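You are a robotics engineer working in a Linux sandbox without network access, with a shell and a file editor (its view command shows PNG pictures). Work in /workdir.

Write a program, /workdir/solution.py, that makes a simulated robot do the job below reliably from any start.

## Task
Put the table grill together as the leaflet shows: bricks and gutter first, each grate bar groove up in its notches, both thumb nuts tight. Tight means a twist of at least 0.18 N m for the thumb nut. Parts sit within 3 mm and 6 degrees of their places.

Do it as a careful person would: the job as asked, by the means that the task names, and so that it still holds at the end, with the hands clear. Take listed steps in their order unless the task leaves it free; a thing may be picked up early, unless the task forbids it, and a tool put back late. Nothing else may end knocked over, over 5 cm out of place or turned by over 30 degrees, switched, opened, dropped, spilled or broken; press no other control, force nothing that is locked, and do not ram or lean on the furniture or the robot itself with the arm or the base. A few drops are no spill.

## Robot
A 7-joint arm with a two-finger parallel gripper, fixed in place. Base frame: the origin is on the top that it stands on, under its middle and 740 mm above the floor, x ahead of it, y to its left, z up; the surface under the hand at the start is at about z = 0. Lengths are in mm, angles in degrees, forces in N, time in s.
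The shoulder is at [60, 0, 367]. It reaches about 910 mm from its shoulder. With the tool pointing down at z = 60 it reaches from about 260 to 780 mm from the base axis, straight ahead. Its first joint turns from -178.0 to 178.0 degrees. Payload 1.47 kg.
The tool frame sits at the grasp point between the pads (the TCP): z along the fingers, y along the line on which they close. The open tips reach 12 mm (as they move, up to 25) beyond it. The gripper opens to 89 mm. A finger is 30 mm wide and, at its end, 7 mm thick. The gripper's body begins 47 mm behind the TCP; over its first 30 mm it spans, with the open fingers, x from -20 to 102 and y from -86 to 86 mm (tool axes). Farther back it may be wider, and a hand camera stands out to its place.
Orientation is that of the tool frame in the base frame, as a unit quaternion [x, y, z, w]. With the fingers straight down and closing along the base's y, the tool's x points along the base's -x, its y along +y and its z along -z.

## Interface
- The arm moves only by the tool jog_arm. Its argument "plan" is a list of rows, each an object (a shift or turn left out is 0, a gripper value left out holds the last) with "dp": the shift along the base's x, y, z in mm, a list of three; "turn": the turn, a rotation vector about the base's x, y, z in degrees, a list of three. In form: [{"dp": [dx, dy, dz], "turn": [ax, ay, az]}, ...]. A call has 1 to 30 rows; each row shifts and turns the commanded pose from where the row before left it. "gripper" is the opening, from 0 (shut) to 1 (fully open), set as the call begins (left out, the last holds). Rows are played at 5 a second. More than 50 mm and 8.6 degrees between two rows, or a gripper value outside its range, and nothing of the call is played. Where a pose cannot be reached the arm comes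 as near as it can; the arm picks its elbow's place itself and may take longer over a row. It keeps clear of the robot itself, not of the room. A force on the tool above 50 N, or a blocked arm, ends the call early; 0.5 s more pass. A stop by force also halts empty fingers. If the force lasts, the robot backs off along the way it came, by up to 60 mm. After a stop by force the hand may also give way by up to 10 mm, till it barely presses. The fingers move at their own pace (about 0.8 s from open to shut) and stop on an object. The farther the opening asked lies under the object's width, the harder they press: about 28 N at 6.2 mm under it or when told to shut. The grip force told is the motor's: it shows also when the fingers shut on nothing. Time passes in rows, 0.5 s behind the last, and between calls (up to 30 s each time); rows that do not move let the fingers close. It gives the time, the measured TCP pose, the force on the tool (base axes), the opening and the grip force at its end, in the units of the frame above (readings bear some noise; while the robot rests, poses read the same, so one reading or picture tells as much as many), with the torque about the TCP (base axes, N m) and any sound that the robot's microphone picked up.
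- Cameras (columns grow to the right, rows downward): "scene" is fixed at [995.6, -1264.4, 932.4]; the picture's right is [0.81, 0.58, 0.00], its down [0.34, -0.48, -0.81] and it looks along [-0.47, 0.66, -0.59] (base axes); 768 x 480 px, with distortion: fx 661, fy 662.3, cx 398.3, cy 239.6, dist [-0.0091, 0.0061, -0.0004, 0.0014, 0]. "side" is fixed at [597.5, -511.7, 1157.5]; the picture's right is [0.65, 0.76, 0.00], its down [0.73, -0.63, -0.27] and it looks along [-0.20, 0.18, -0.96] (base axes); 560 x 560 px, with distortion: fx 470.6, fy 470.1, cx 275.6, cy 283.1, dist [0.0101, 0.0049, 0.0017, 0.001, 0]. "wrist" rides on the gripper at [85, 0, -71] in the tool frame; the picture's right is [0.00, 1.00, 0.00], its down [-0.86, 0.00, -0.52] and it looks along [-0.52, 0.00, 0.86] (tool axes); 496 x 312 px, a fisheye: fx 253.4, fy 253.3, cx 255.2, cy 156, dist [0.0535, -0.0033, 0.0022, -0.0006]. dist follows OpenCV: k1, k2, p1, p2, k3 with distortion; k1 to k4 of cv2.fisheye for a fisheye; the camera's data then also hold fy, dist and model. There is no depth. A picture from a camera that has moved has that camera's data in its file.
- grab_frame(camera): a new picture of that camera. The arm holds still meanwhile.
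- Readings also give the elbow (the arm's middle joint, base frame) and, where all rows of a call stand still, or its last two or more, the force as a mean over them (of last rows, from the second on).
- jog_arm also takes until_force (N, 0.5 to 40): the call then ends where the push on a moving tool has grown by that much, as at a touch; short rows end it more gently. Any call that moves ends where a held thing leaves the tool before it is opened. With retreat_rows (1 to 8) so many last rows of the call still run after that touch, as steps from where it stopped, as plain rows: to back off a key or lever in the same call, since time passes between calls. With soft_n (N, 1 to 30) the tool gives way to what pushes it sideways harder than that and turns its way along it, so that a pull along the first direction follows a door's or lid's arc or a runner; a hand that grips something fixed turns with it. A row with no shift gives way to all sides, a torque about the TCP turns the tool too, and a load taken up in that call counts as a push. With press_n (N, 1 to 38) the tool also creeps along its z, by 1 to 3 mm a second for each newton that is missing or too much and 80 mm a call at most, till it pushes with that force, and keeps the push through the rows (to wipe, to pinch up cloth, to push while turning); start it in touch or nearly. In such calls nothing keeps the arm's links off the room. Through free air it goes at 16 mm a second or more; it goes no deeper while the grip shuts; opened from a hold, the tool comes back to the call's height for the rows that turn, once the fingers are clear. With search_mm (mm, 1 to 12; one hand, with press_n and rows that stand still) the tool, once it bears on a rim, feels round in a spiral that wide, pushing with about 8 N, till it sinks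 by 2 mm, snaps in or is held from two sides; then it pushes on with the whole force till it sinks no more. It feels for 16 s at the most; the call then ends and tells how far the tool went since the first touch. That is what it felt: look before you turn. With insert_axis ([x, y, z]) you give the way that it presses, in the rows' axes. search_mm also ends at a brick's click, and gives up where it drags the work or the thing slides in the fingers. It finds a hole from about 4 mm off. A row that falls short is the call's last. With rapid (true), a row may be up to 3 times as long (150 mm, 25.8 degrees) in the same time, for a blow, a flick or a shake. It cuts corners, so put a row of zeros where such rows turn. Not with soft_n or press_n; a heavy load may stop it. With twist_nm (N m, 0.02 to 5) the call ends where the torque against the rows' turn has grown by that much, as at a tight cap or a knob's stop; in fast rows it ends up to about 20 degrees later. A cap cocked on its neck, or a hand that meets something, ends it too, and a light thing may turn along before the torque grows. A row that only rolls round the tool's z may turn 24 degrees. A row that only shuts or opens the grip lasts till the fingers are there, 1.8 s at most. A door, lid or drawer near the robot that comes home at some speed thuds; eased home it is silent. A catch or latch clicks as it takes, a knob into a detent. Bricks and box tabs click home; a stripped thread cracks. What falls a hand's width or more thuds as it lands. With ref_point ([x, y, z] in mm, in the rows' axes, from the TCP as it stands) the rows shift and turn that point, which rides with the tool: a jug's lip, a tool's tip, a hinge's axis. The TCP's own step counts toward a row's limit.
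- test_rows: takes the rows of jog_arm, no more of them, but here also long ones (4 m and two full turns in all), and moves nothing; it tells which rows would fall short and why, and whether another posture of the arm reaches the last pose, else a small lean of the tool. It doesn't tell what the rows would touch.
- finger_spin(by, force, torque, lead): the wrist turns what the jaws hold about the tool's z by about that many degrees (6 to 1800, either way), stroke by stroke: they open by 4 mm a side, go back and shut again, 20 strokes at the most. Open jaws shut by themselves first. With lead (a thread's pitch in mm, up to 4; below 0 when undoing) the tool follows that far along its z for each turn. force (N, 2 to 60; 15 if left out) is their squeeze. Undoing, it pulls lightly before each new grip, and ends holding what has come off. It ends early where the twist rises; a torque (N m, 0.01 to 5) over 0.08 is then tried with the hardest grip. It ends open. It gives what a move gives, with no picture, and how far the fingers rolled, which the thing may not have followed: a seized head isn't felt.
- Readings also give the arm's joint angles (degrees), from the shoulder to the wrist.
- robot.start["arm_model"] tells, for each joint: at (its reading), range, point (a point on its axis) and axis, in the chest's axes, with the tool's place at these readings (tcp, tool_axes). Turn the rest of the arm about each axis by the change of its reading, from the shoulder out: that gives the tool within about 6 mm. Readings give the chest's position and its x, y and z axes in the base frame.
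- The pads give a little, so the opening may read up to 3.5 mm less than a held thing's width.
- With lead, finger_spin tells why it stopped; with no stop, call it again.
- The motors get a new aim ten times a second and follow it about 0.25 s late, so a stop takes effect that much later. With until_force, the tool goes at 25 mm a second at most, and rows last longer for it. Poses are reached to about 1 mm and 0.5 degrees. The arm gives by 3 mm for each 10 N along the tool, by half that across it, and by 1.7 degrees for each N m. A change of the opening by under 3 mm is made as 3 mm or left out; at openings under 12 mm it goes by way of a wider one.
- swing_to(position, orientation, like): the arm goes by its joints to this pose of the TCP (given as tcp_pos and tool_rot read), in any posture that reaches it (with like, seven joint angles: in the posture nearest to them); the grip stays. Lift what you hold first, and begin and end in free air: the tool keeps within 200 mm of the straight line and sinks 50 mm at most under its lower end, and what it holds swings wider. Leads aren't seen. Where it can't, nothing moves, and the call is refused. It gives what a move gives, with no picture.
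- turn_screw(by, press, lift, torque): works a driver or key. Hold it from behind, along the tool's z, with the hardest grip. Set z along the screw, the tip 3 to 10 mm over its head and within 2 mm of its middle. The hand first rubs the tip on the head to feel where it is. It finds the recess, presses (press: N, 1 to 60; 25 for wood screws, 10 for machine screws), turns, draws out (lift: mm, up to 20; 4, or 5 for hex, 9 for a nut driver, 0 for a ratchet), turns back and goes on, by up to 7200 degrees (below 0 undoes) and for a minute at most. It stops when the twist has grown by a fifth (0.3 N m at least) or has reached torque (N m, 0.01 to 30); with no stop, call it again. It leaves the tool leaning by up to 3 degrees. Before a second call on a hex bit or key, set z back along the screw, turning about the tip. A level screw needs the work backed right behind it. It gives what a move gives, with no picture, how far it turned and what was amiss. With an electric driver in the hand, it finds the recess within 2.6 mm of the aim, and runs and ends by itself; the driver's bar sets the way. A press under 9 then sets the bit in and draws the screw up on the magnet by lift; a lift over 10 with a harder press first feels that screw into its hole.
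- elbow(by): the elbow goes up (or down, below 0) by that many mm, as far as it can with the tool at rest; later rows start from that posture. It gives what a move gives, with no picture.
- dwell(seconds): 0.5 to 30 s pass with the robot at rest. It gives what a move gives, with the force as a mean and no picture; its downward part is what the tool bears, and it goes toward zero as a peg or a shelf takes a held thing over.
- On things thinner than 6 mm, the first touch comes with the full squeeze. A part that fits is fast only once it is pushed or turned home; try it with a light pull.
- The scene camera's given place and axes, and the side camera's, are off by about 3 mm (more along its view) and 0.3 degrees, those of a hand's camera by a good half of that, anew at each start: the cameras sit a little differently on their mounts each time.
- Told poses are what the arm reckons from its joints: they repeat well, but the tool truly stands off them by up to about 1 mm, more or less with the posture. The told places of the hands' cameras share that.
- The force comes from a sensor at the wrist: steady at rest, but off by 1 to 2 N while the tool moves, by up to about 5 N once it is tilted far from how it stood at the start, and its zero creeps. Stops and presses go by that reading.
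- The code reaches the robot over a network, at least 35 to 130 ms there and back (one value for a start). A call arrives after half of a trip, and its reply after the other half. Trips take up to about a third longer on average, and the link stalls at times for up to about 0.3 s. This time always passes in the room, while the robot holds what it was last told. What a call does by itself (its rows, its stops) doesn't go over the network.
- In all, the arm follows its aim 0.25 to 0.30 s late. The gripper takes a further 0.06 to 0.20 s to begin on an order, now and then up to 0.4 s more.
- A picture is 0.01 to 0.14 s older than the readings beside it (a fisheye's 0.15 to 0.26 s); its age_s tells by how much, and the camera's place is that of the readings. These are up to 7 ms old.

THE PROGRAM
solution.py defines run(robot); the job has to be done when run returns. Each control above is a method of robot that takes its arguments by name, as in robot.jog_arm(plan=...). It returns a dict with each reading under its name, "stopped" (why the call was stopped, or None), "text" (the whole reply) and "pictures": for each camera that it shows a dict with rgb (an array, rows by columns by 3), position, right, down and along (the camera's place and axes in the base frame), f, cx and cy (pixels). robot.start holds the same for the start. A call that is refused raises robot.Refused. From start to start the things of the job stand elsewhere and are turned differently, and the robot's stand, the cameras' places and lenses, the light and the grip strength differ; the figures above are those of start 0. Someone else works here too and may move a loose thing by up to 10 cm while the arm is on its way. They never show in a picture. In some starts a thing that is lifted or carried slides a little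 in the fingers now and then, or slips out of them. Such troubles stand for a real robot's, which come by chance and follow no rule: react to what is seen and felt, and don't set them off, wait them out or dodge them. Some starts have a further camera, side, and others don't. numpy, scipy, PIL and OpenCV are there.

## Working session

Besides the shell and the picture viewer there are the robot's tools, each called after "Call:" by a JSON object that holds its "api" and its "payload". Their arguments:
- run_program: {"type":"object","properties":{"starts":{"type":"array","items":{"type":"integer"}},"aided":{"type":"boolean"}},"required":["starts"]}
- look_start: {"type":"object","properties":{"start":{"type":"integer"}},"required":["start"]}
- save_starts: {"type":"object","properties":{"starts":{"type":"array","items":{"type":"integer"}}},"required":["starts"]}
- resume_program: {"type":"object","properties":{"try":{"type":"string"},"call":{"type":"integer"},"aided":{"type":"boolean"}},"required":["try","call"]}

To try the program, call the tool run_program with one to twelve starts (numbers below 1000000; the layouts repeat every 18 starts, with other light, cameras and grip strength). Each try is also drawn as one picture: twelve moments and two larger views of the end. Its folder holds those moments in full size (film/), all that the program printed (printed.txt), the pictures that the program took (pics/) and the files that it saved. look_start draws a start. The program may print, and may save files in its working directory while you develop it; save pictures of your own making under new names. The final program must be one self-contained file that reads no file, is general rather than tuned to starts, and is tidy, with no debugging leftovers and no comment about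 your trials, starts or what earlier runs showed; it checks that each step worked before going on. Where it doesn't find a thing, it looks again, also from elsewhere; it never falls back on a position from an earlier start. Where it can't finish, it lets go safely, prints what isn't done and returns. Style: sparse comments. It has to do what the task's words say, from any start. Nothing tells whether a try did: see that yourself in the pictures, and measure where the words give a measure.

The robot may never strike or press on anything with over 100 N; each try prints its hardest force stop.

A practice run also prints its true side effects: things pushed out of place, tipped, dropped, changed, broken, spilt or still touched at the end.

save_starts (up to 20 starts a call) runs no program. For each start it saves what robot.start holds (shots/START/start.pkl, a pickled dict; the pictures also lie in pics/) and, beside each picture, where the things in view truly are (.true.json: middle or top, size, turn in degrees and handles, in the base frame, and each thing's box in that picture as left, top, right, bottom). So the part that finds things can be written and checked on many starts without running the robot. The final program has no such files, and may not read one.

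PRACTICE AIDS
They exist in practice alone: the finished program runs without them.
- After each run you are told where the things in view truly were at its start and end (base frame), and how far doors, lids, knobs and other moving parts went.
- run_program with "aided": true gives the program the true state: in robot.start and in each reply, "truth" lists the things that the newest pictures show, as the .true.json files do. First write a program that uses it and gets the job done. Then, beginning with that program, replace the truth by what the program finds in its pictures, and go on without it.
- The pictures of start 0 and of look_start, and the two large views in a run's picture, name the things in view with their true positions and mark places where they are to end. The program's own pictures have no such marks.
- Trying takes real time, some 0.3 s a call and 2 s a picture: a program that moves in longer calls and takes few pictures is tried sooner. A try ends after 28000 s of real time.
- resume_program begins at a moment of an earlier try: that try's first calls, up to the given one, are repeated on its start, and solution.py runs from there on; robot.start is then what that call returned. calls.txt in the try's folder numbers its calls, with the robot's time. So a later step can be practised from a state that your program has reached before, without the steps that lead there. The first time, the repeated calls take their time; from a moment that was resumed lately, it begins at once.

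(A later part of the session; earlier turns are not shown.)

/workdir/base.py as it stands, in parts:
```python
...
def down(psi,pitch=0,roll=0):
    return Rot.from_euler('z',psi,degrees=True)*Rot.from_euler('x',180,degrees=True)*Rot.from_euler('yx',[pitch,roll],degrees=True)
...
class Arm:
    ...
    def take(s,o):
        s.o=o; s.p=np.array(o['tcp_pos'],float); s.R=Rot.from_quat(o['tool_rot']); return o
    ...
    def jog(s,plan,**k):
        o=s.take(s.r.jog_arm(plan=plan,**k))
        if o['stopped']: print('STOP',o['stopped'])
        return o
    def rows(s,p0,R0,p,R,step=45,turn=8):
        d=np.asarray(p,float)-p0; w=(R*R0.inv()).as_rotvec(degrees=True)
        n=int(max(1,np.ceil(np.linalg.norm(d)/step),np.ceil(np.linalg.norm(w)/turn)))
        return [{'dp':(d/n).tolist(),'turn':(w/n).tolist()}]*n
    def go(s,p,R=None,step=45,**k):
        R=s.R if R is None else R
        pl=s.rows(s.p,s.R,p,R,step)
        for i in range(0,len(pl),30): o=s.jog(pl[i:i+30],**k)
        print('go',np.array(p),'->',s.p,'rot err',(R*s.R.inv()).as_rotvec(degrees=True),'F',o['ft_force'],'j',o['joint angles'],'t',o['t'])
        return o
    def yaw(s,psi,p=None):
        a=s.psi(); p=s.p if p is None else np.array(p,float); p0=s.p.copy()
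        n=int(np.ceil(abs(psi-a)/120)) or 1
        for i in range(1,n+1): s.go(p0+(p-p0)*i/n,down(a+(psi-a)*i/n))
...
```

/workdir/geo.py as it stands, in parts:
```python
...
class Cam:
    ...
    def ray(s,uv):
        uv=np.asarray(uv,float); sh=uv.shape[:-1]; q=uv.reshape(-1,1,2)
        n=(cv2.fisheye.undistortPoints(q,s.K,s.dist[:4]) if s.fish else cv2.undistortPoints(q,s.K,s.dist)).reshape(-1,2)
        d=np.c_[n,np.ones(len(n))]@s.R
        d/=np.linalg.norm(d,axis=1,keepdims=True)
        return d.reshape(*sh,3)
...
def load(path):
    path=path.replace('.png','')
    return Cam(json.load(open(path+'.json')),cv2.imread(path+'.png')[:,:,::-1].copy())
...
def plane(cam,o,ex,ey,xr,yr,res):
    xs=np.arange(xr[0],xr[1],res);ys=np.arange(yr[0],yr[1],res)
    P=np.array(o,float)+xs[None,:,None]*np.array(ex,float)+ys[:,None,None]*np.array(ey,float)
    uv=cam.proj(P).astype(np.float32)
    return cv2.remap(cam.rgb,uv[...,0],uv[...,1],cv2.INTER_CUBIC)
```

View /workdir/v/a.png

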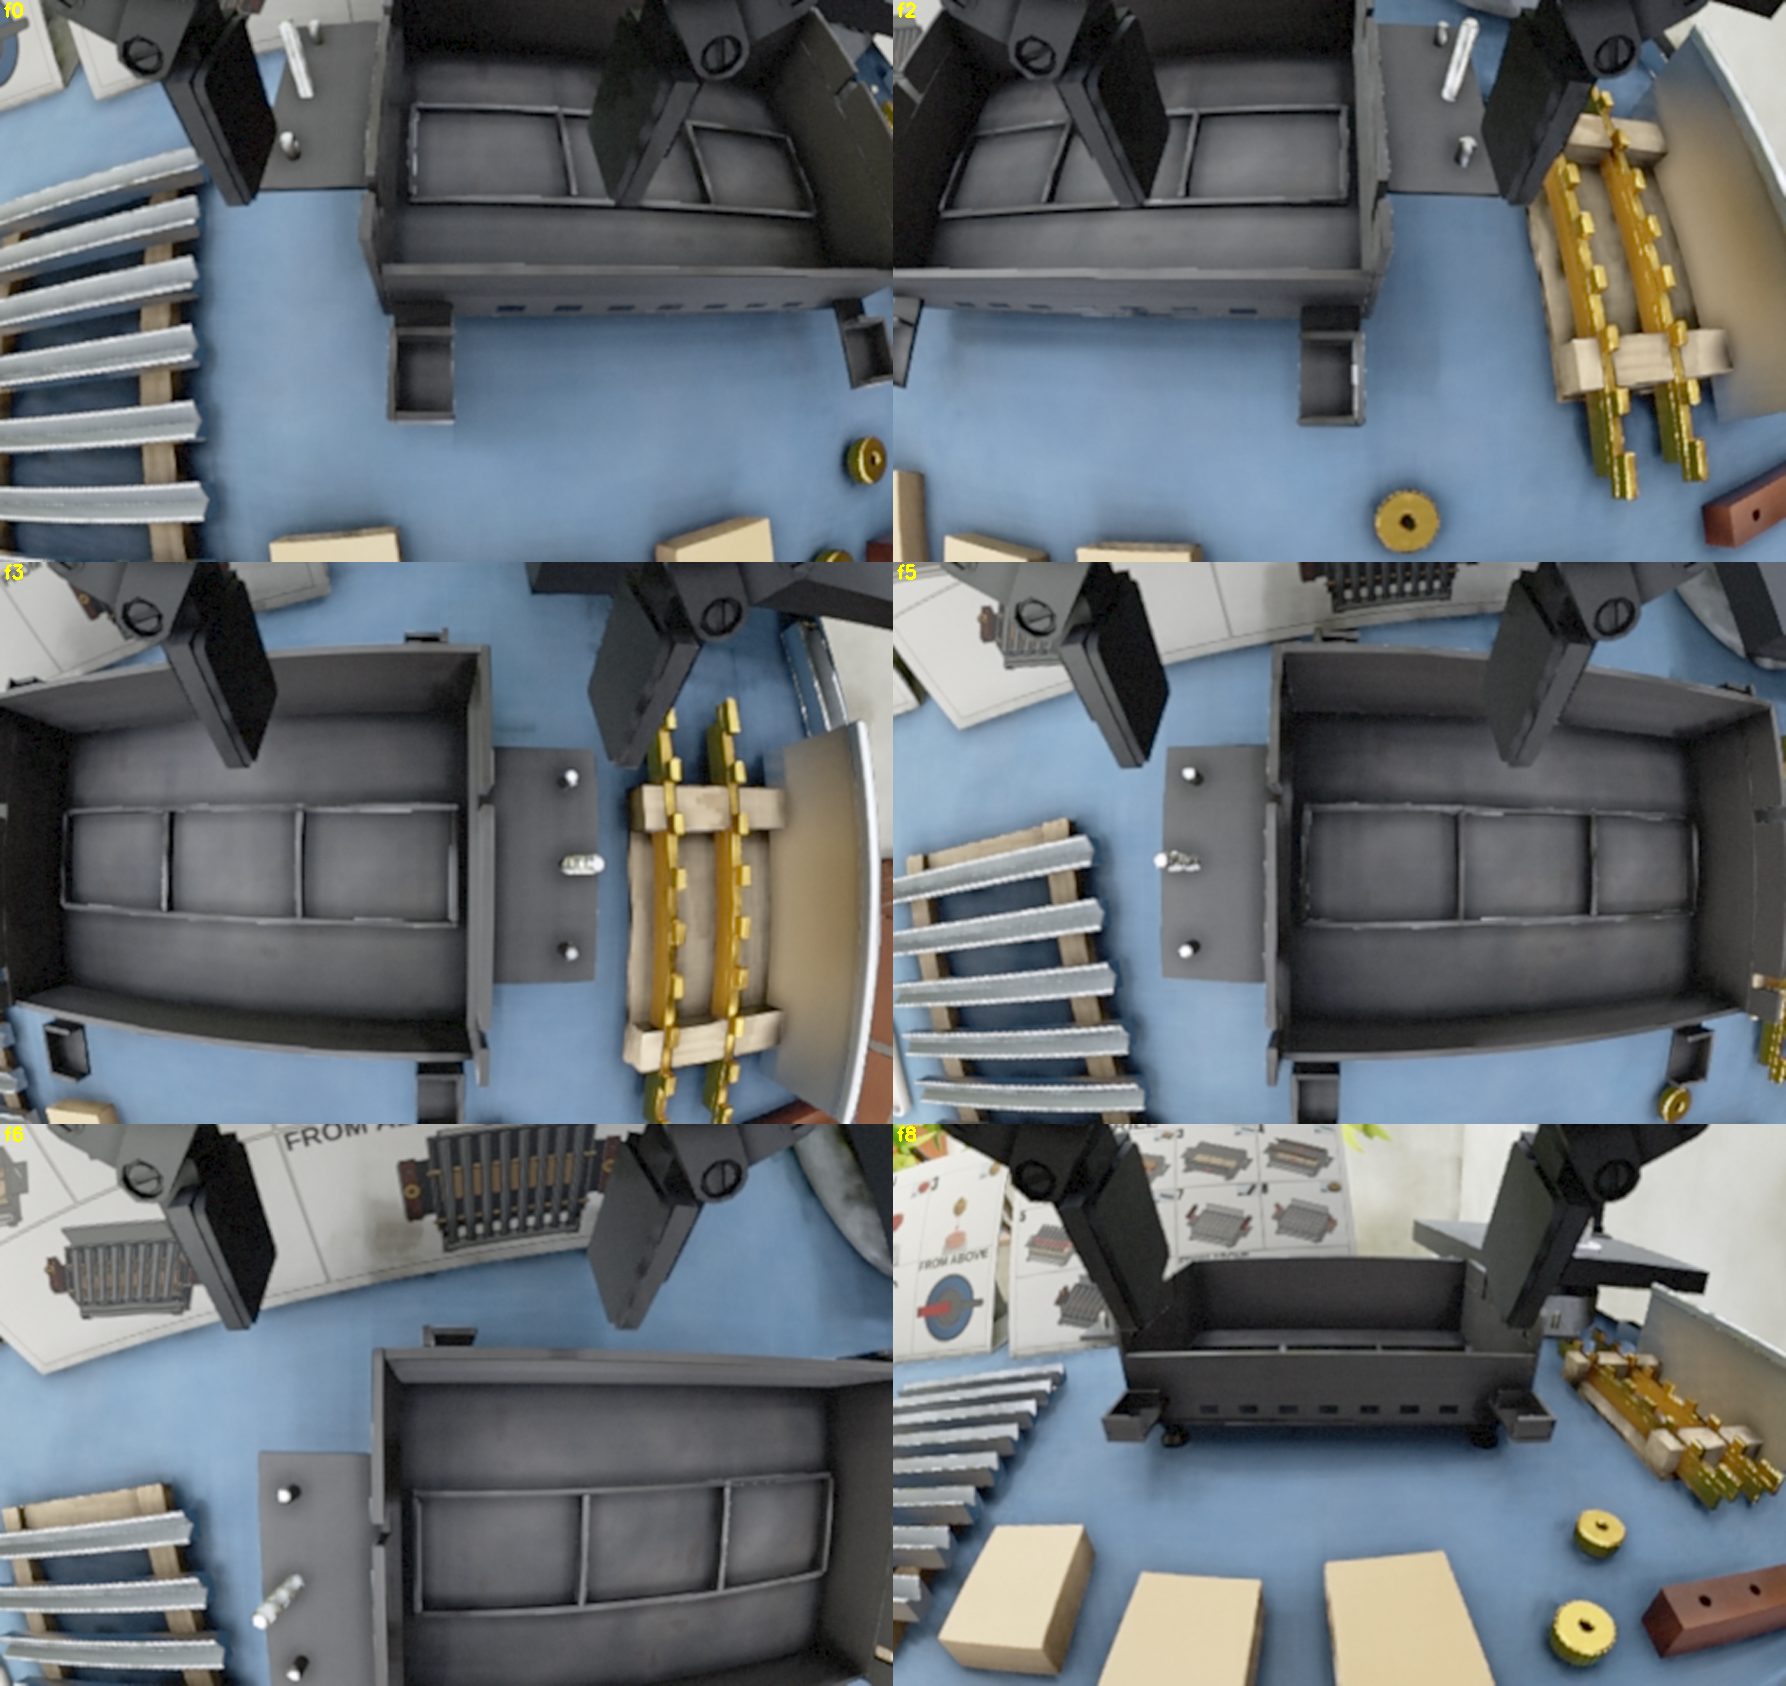

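View /workdir/v/b.png

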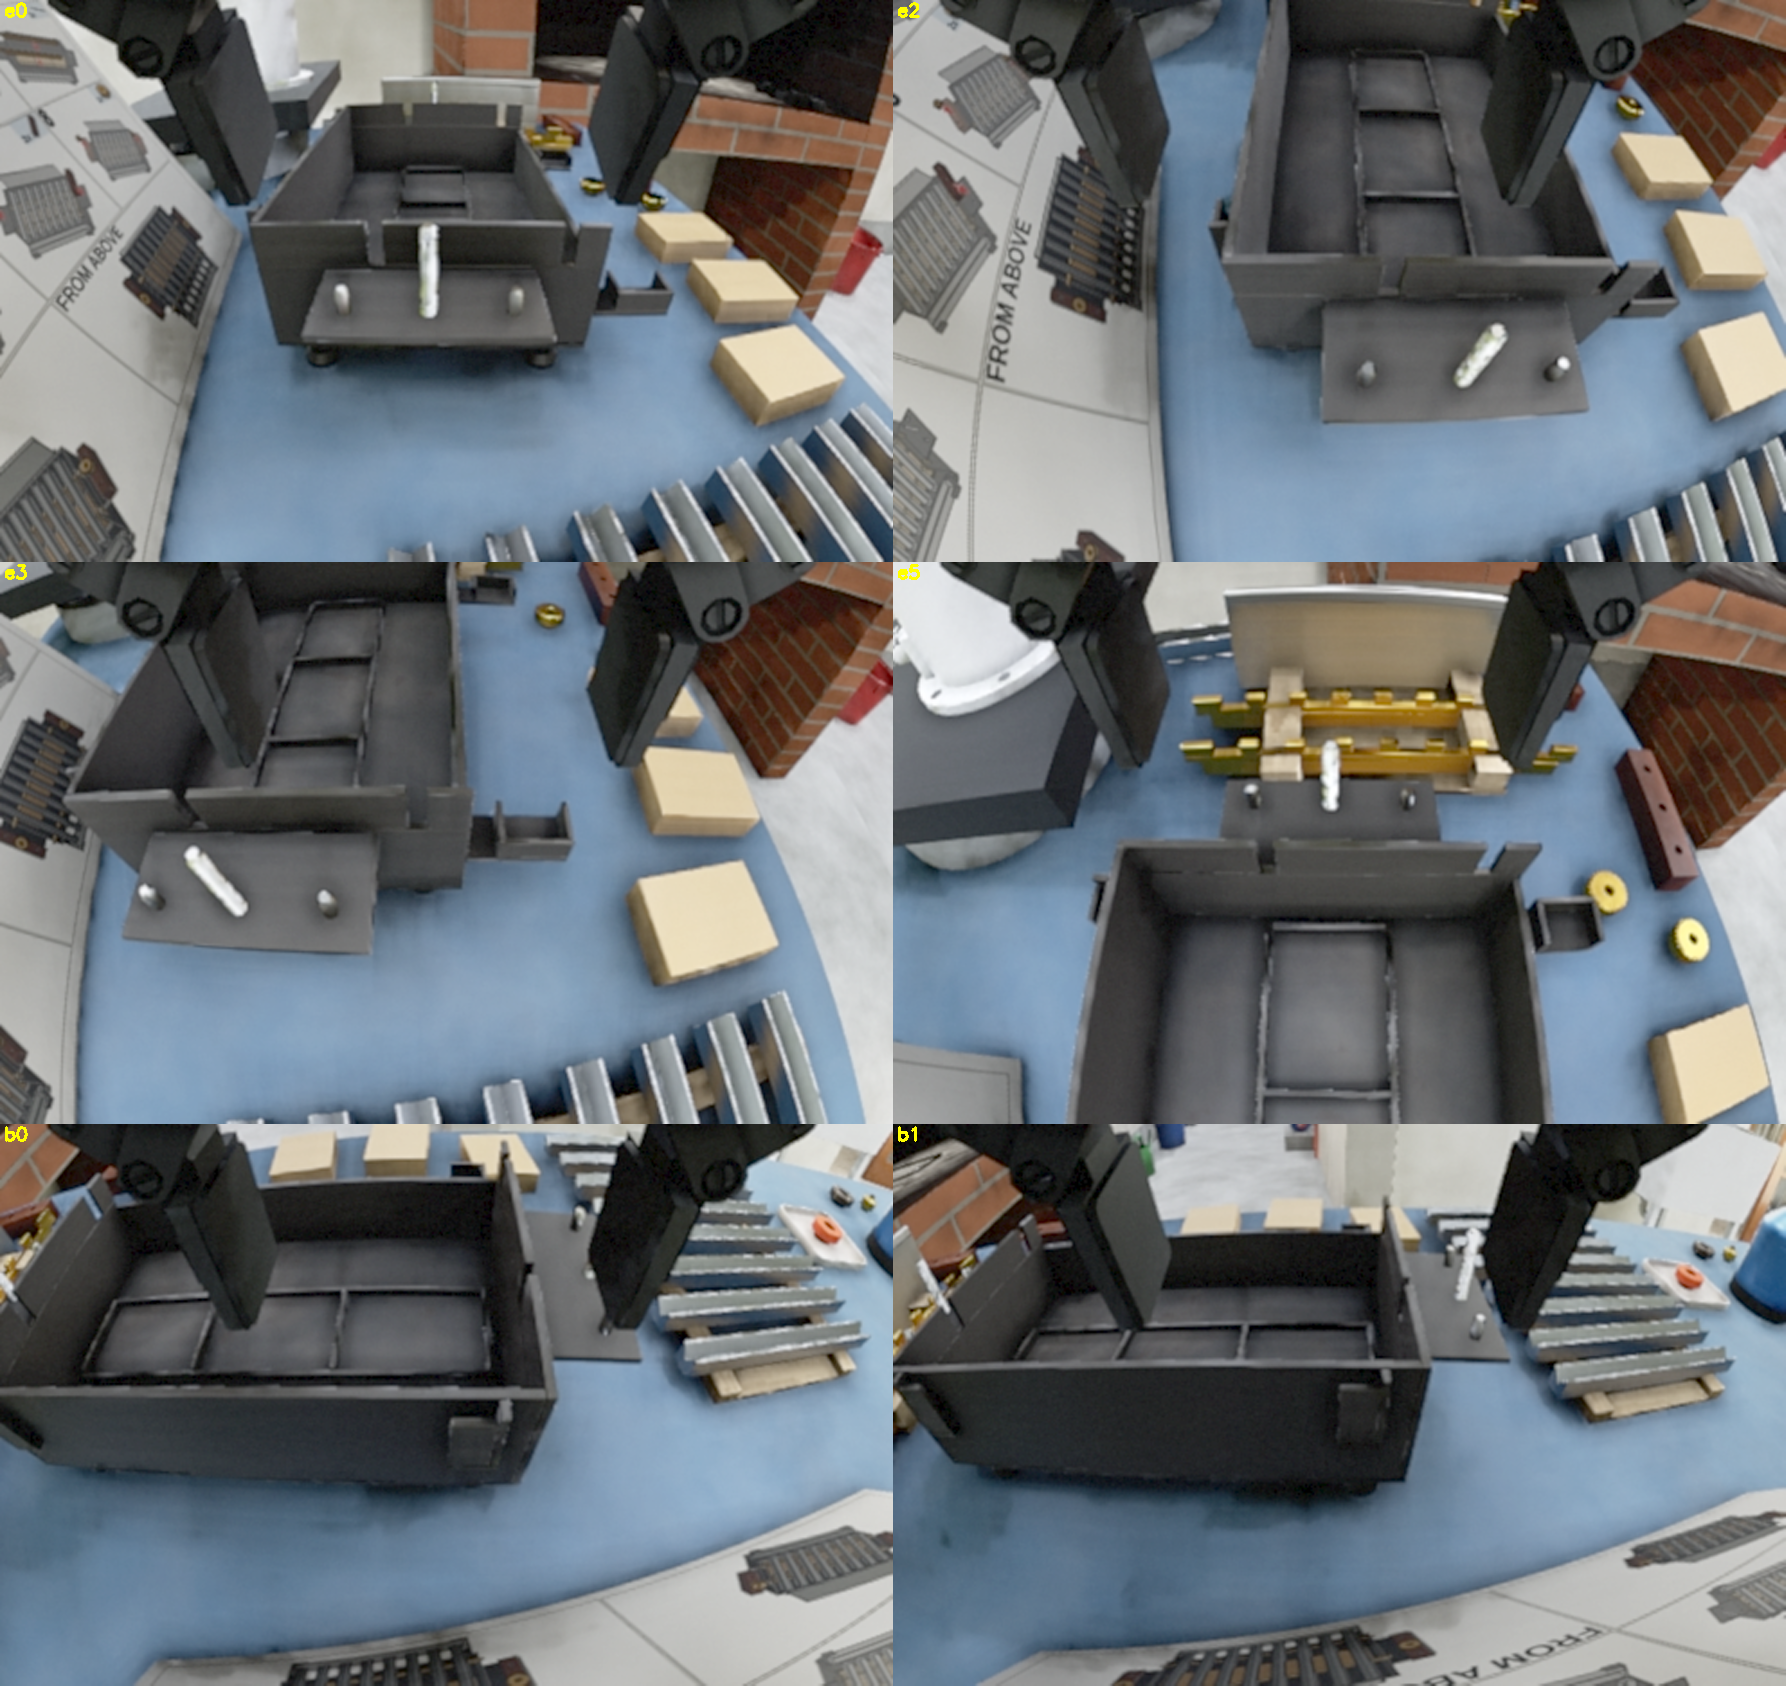

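View /workdir/v/c.png

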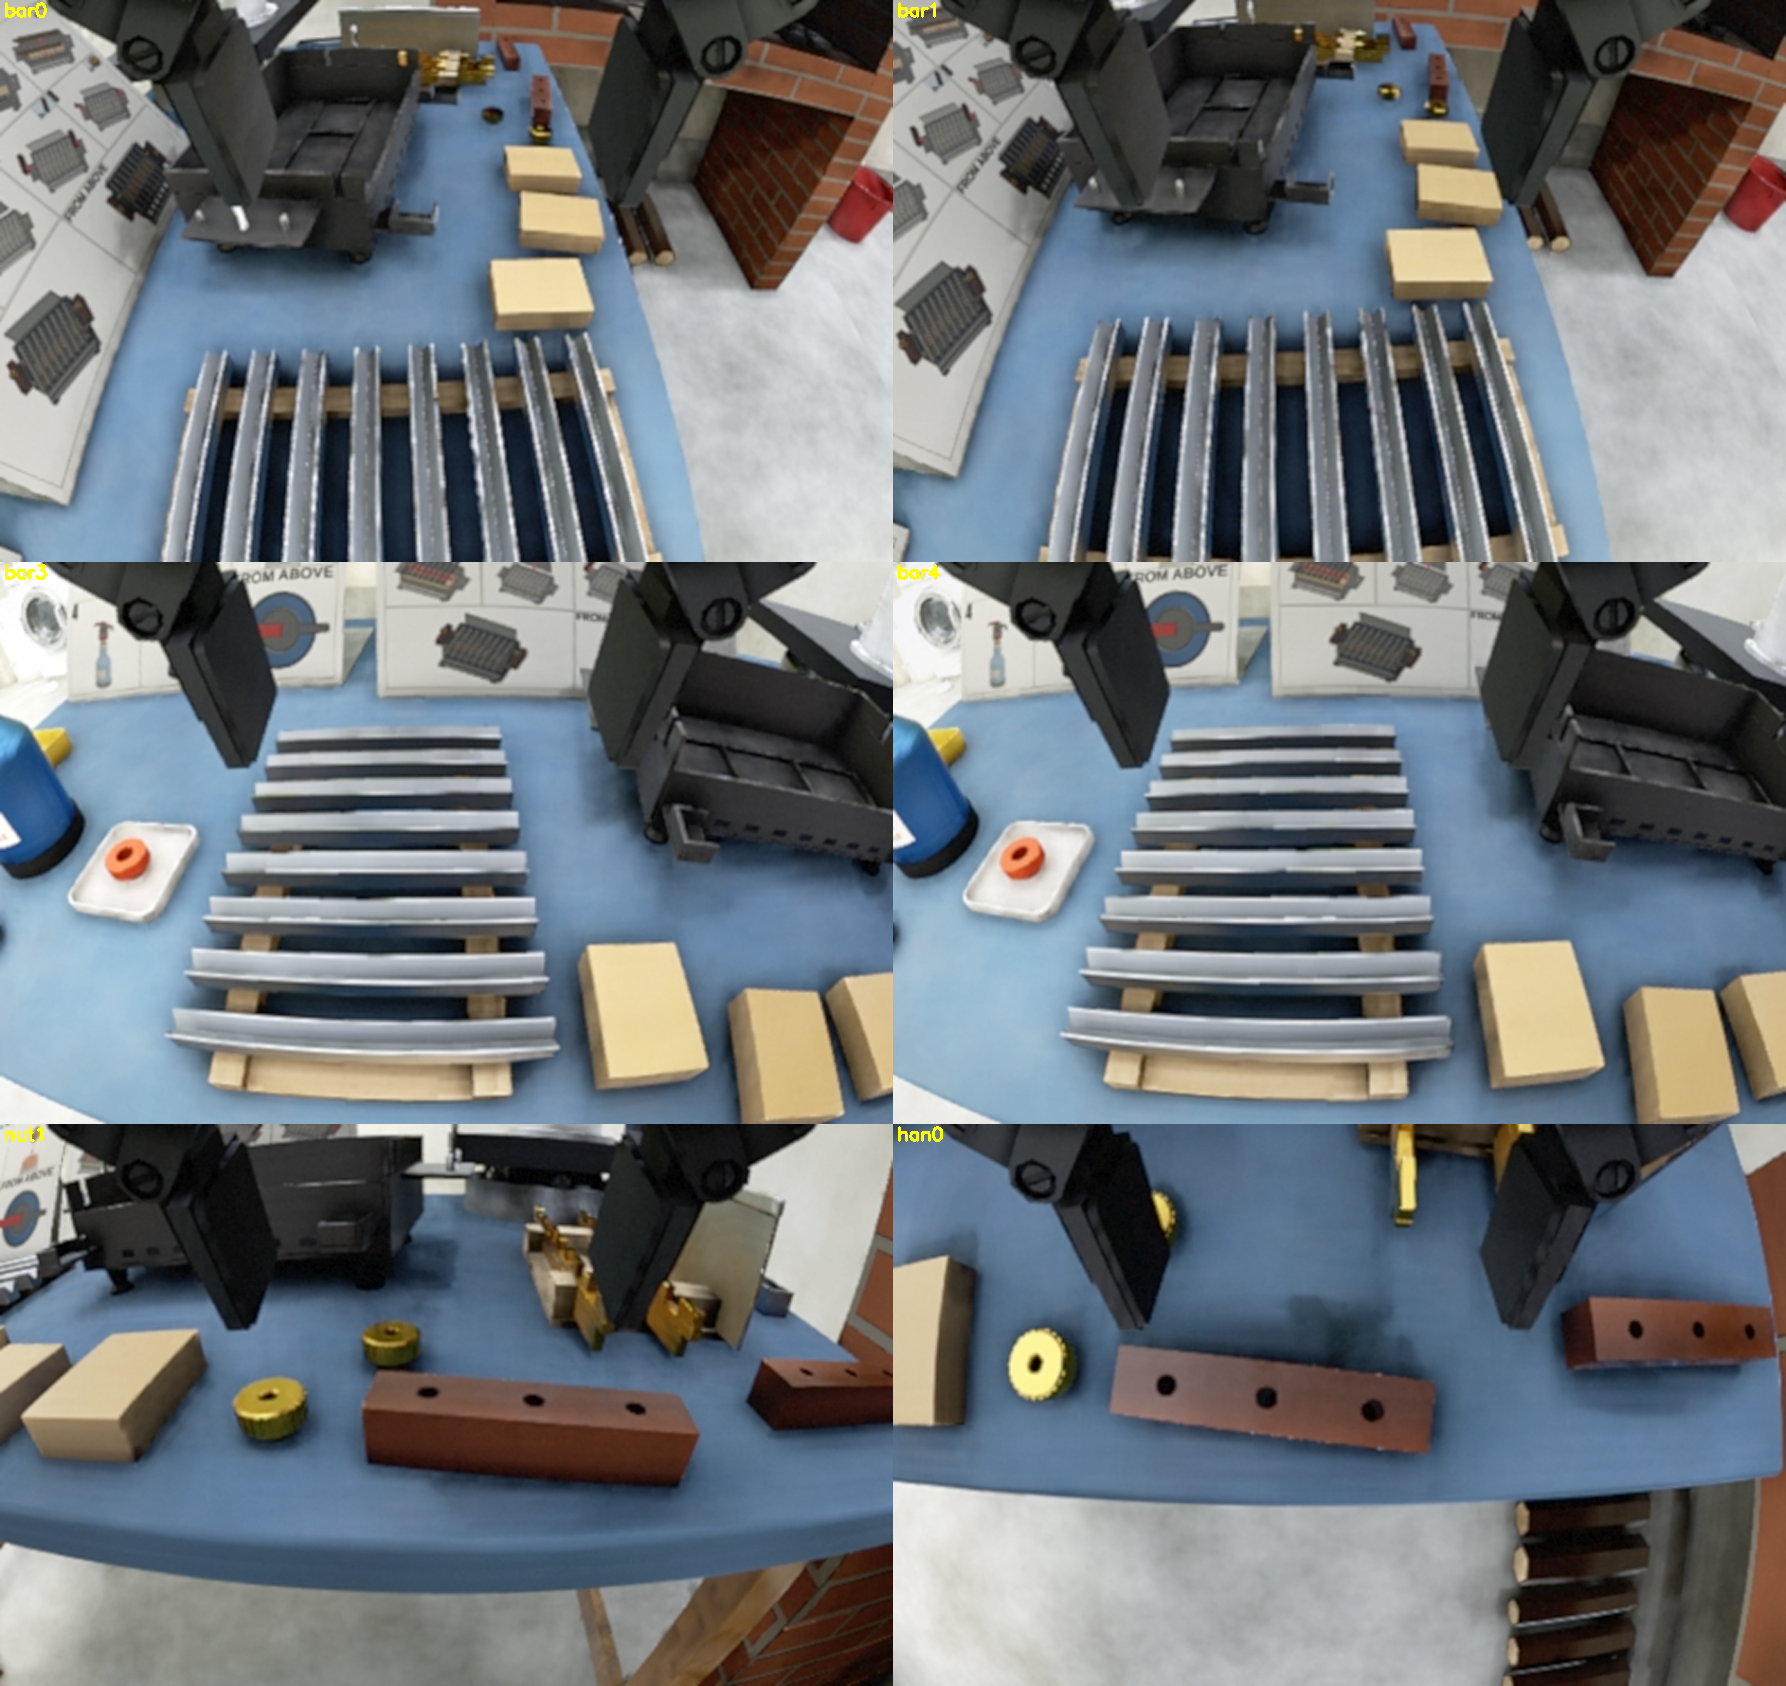

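View /workdir/v/d.png

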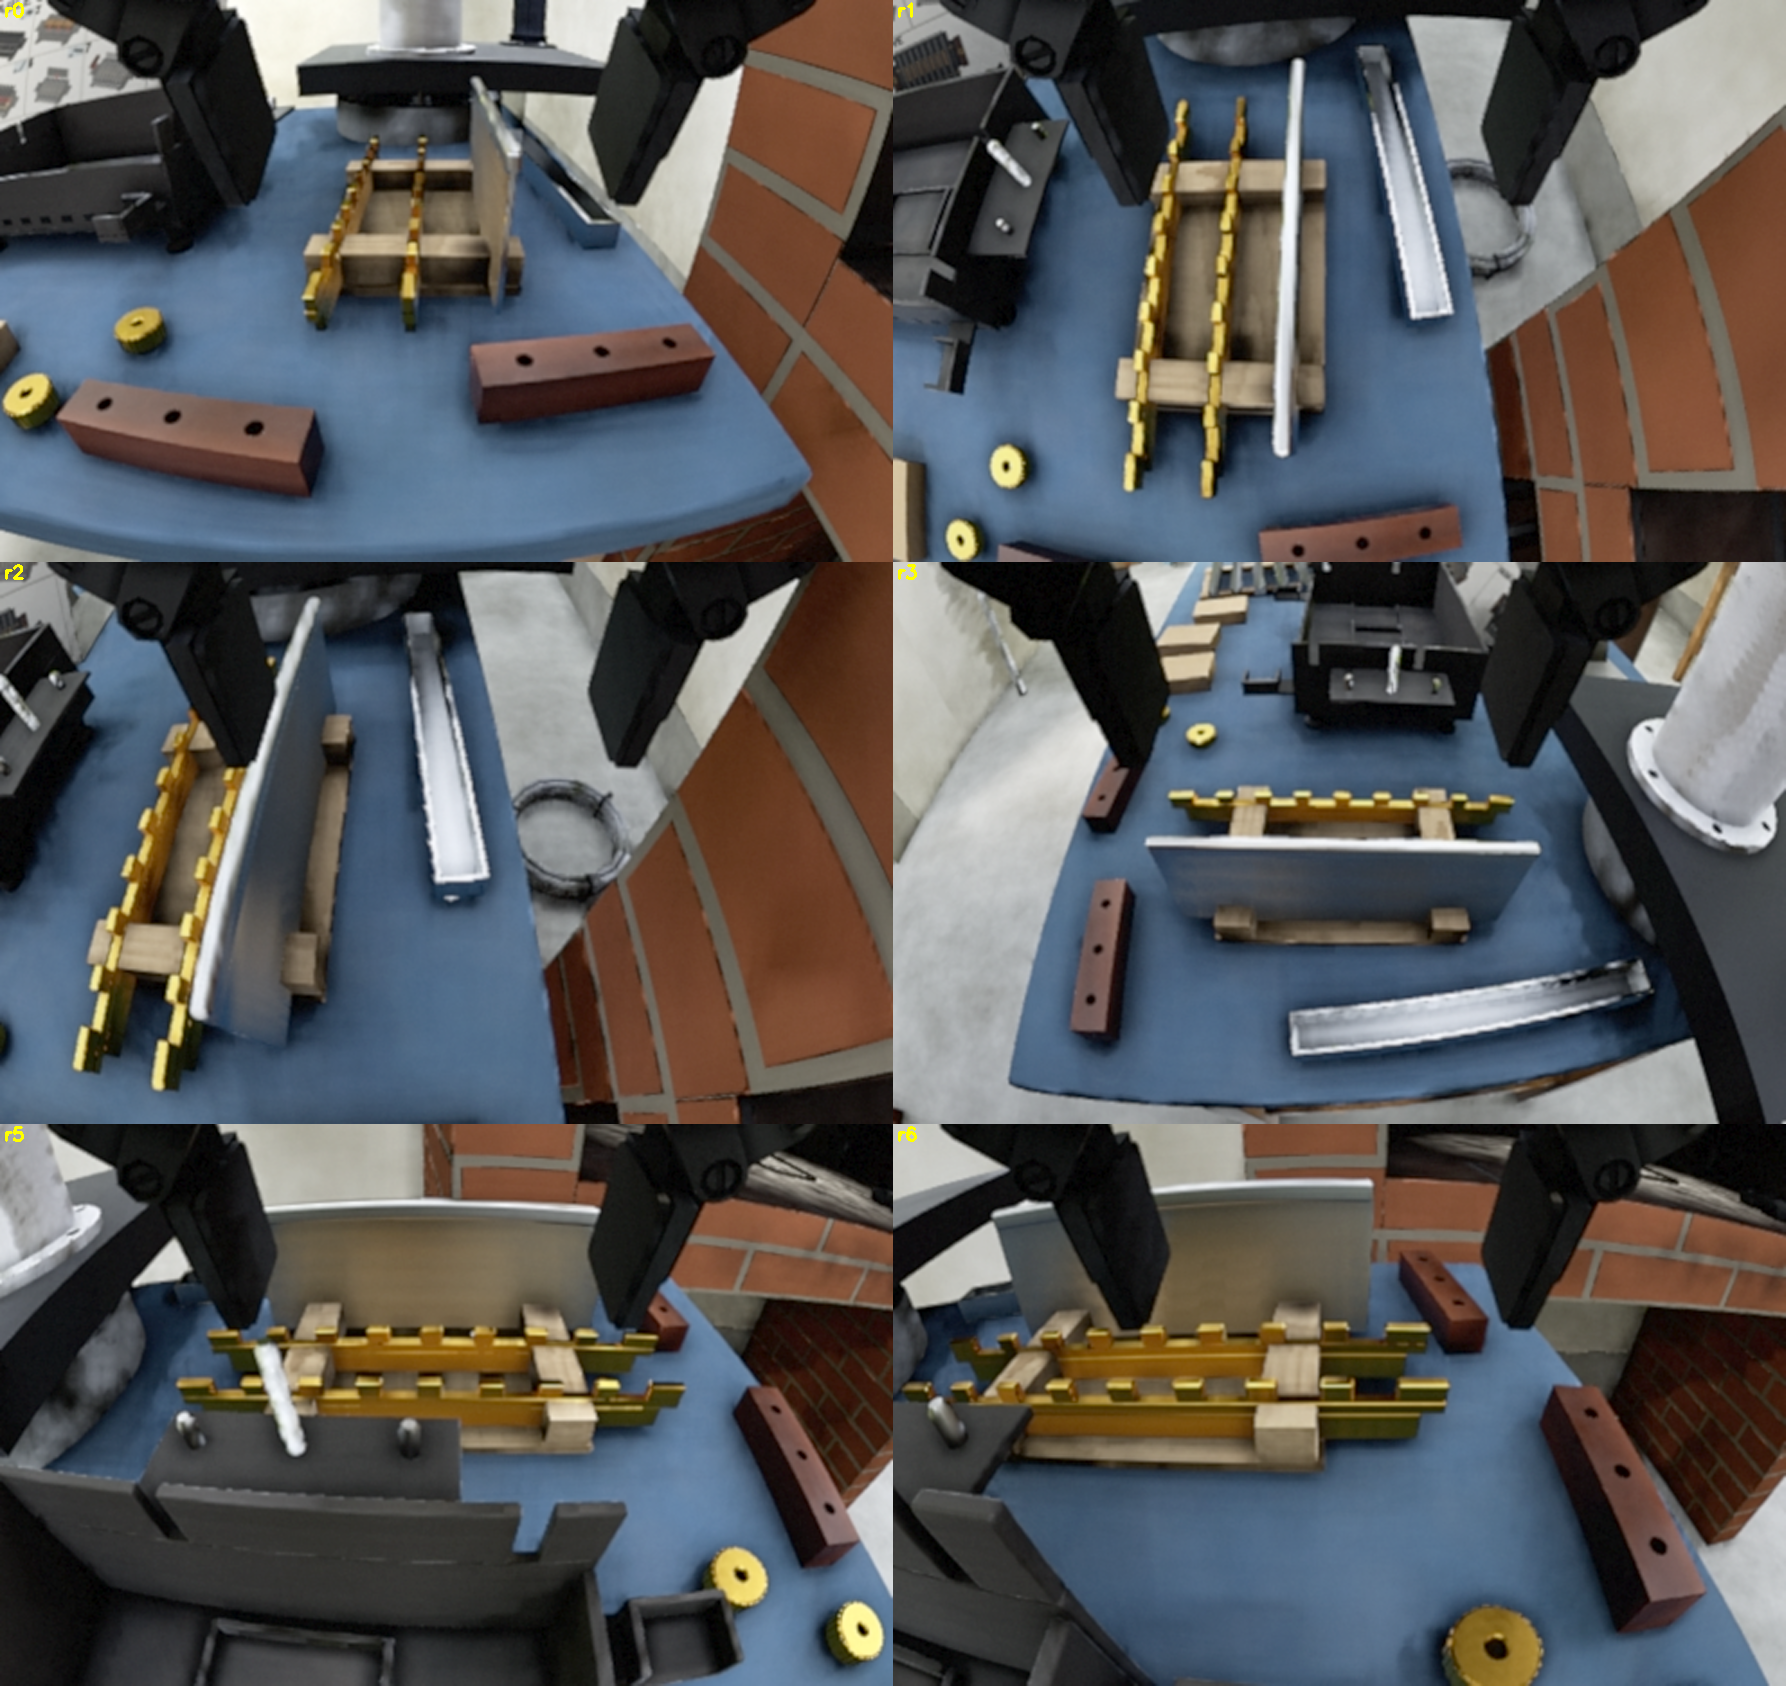

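```bash
cd /workdir; cat > ba.py <<'E'
import pickle,glob,numpy as np,cv2,itertools,sys
from geo import *
from scipy.optimize import least_squares
from scipy.spatial.transform import Rotation as Rot
np.set_printoptions(precision=3,suppress=True)
def snaps(*runs):
    S={}
    for r in runs:
        for f in sorted(glob.glob(r+'/snap_*.pkl')):
            d=pickle.load(open(f,'rb')); S[f.split('snap_')[1][:-4]]=d
    return S
def corr(c,x):
    import copy; c=copy.copy(c); c.pos=c.pos+x[:3]@c.R; c.R=Rot.from_rotvec(np.radians(x[3:6])).as_matrix().T@c.R; return c
if __name__=='__main__':
    S=snaps('runs/002_start0','runs/003_start0')
    C={k:Cam(d['pic']) for k,d in S.items()}
    for k in list(S)[:5]:
        R=Rot.from_quat(S[k]['q']); print(R.inv().apply(C[k].pos-S[k]['tcp']),R.inv().apply(C[k].R[2]),S[k]['pic']['age_s'])
    sift=cv2.SIFT_create(contrastThreshold=0.02); F={}
    for k,c in C.items():
        g=cv2.cvtColor(c.rgb,cv2.COLOR_RGB2GRAY); g=(255*(g/255.)**0.7).astype('uint8')
        m=np.full(g.shape,255,'uint8'); m[195:,:175]=0; m[195:,335:]=0
        kp,de=sift.detectAndCompute(g,m); uv=np.array([p.pt for p in kp])-0.25
        F[k]=(uv,de,c.ray(uv)@c.R.T)
    bf=cv2.BFMatcher(); M=[]
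    names=list(C)
    for i,j in itertools.combinations(range(len(names)),2):
        a,b=names[i],names[j]
        base=C[b].pos-C[a].pos
        if np.linalg.norm(base)<40: continue
        ms=[m for m,n in bf.knnMatch(F[a][1],F[b][1],2) if m.distance<0.7*n.distance]
        for m in ms:
            ra=F[a][2][m.queryIdx];rb=F[b][2][m.trainIdx]
            da=ra@C[a].R;db=rb@C[b].R;n=np.cross(da,db);s=np.linalg.norm(n)
            if s<0.15: continue
            t=np.cross(base,db)@n/s**2;t2=np.cross(base,da)@n/s**2
            if t<80 or t2<80 or abs(base@n/s)>5: continue
            M.append((i,j,*ra,*rb,t+t2))
    M=np.array(M);print(len(M))
    P=np.array([C[k].pos for k in names]);RR=np.array([C[k].R for k in names])
    I=M[:,0].astype(int);J=M[:,1].astype(int)
    def res(x):
        Q=Rot.from_rotvec(np.radians(x[3:6])).as_matrix().T
        p=P+np.einsum('j,njk->nk',x[:3],RR);R=Q@RR
        da=np.einsum('nj,njk->nk',M[:,2:5],R[I]);db=np.einsum('nj,njk->nk',M[:,5:8],R[J])
        n=np.cross(da,db);n/=np.linalg.norm(n,axis=1,keepdims=True)
        return ((p[J]-p[I])*n).sum(1)/M[:,8]*2*253
    print(np.median(abs(res(np.zeros(6)))))
    r=least_squares(res,np.zeros(6),loss='cauchy',f_scale=0.5);print(r.x,np.median(abs(r.fun)))
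    np.save('he0.npy',r.x)
E
python3 ba.py
```

```text
[ 84.589   0.858 -70.815] [-0.517 -0.003  0.856] 0.207
[ 85.554   0.5   -70.73 ] [-0.515 -0.001  0.857] 0.19
[ 85.63    0.228 -71.151] [-0.516 -0.001  0.857] 0.214
[ 85.409  -0.631 -70.943] [-0.518 -0.001  0.855] 0.188
[ 85.514  -0.791 -70.9  ] [-0.518 -0.     0.855] 0.185
7716
1.1358975896296344
[-0.914 -1.158 -1.945 -0.138  0.165  0.113] 0.7543345330957573
```

```bash
cd /workdir; cat > rect.py <<'E'
from ba import *
S=snaps('runs/002_start0','runs/003_start0'); X=np.load('he0.npy')
C={k:corr(Cam(d['pic']),X) for k,d in S.items()}
def frame(x,y,yaw): return np.array([x,y,0.]),Rot.from_euler('z',yaw,degrees=True).as_matrix()
BOX=frame(273,-298,85)
def rv(cam,F,ax,val,xr,yr,res=0.25,g=0.55,grid=10,label=''):
    o,R=F; i,j={'z':(0,1),'u':(1,2),'v':(0,2)}[ax]; k=3-i-j
    im=plane(cam,o+R[:,k]*val,R[:,i],-R[:,j],xr,(-yr[1],-yr[0]),res)
    im=np.ascontiguousarray((255*(im/255.)**g).astype('uint8')[:,:,::-1])
    for x in range(int(np.ceil(xr[0]/grid))*grid,int(xr[1]),grid):
        px=int(round((x-xr[0])/res))
        for y in range(int(np.ceil(yr[0]/grid))*grid,int(yr[1]),grid):
            py=int(round((yr[1]-y)/res)); cv2.drawMarker(im,(px,py),(0,0,255),cv2.MARKER_CROSS,3)
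        if x%(2*grid)==0: cv2.putText(im,str(x),(px-10,im.shape[0]-3),0,0.4,(0,255,255),1)
    for y in range(int(np.ceil(yr[0]/grid))*grid,int(yr[1]),grid):
        cv2.putText(im,str(y),(0,int((yr[1]-y)/res)+4),0,0.4,(0,255,255),1)
    cv2.putText(im,f'{label} {ax}={val}',(40,14),0,0.5,(0,255,0),1)
    return im
def save(name,ims,cols):
    h=max(i.shape[0] for i in ims);w=max(i.shape[1] for i in ims)
    ims=[cv2.copyMakeBorder(i,0,h-i.shape[0]+2,0,w-i.shape[1]+2,0) for i in ims]
    while len(ims)%cols: ims.append(0*ims[0])
    cv2.imwrite(name,np.vstack([np.hstack(ims[i:i+cols]) for i in range(0,len(ims),cols)]))
E
python3 -c "
from rect import *
save('v/a.png',[rv(C[k],BOX,'u',u,(-125,120),(0,125),0.28,label=k) for k,u in (('e0',-129),('e2',-129),('e3',-129),('box3',-129),('e5',125),('r5',125))],2)
"
```

```text
(no output)
```

View /workdir/v/a.png

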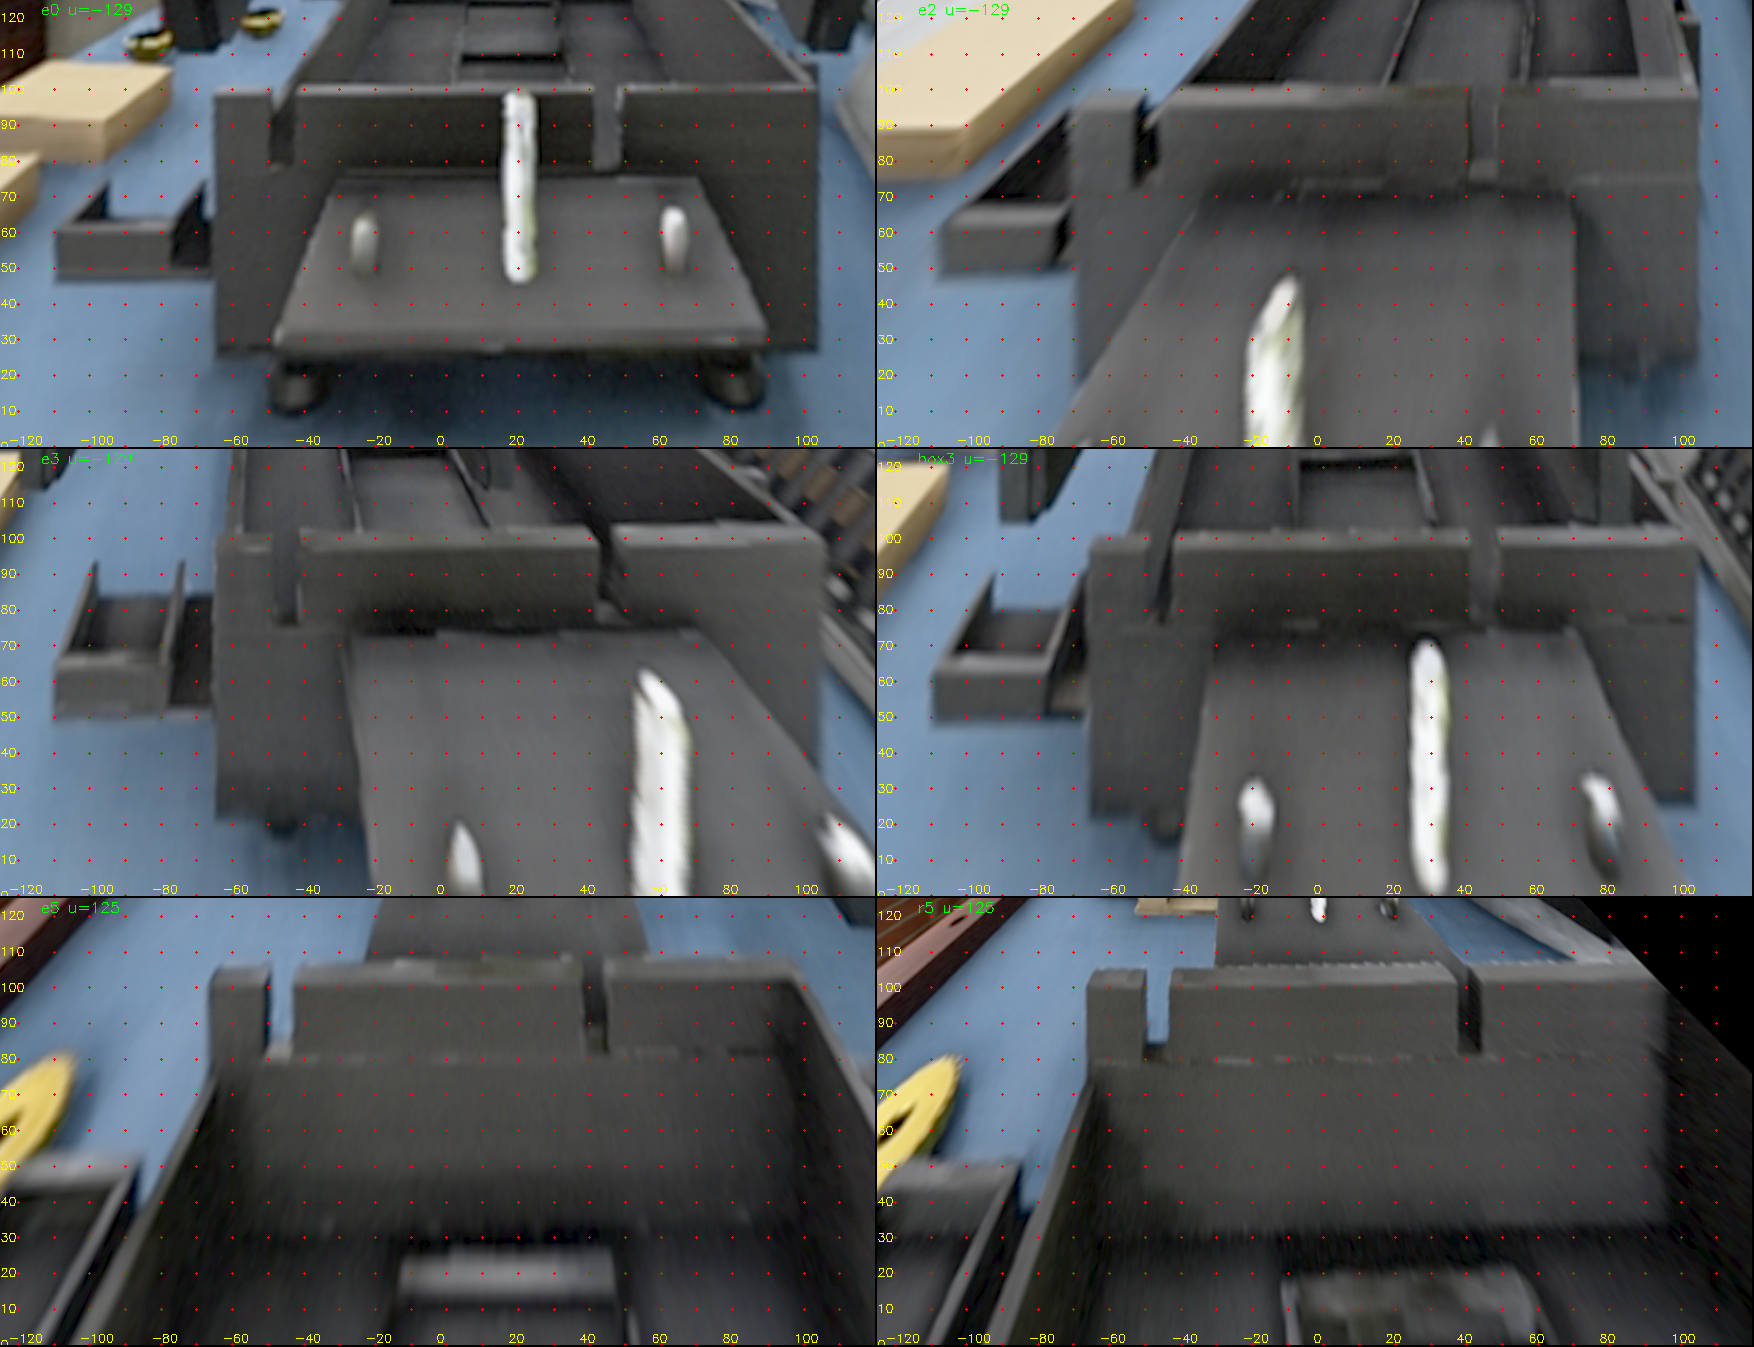

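```bash
cd /workdir; cat base.py > solution.py; cat >> solution.py <<'E'
def run(robot):
    a=Arm(robot)
    def show(tag,p=None,R=None):
        o=a.o
        print(tag,'t',o['t'],a.p if p is None else a.p-p,'' if R is None else (a.R*R.inv()).as_rotvec(degrees=True),'F',o['ft_force'],'w',o['gripper_width'],o['gripper_force'],o['joint angles'],o['elbow'])
    a.yaw(-5,[350,-350,330])
    for p,psi in (([400,-200,200],-5),([300,-330,200],-95),([420,-500,150],-95)):
        p=np.array(p,float);R=down(psi)
        a.go(p,R)
        for i in range(3): a.take(robot.dwell(seconds=0.5)); show('dwell',p,R)
        for i in range(3):
            a.jog(a.rows(a.p,a.R,p,R)); show('corr',p,R)
            a.take(robot.dwell(seconds=0.5)); show('dwell',p,R)
        for i in range(4):
            a.jog([{'dp':[0.3,0,0]}]); show('step',p,R)
        a.jog([{'dp':[0,0,0]}]); show('zero',p,R)
        for i in range(4):
            a.jog([{'dp':[-0.3,0,0]}]); show('step-',p,R)
        for i in range(3):
            a.jog([{'turn':[0,0,0.2]}]); show('turn',p,R)
        a.take(robot.elbow(by=100)); show('elbow',p,R); print(a.o['text'][:200])
    for g in (0.5,0.3,0.27,0.2,0.15,0.1,0.0,0.2):
        a.jog([{'dp':[0,0,0]}],gripper=g); show(f'grip {g}')
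    print(a.o['text'])
    a.go([420,-500,250])
    a.take(robot.swing_to(position=[350,-100,250],orientation=down(0).as_quat().tolist(),like=[-19,-20,0,150,0,50,-19])); show('swing',np.array([350,-100,250]),down(0)); print(a.o['text'])
    for i in range(2): a.take(robot.dwell(seconds=0.5)); show('dwell',np.array([350,-100,250]),down(0))
    o=robot.test_rows(plan=[{'dp':[200,-600,-150]}]); print(o)
    o=robot.grab_frame(camera='wrist'); print(o['text'],o.keys())
E
```

```text
(no output)
```

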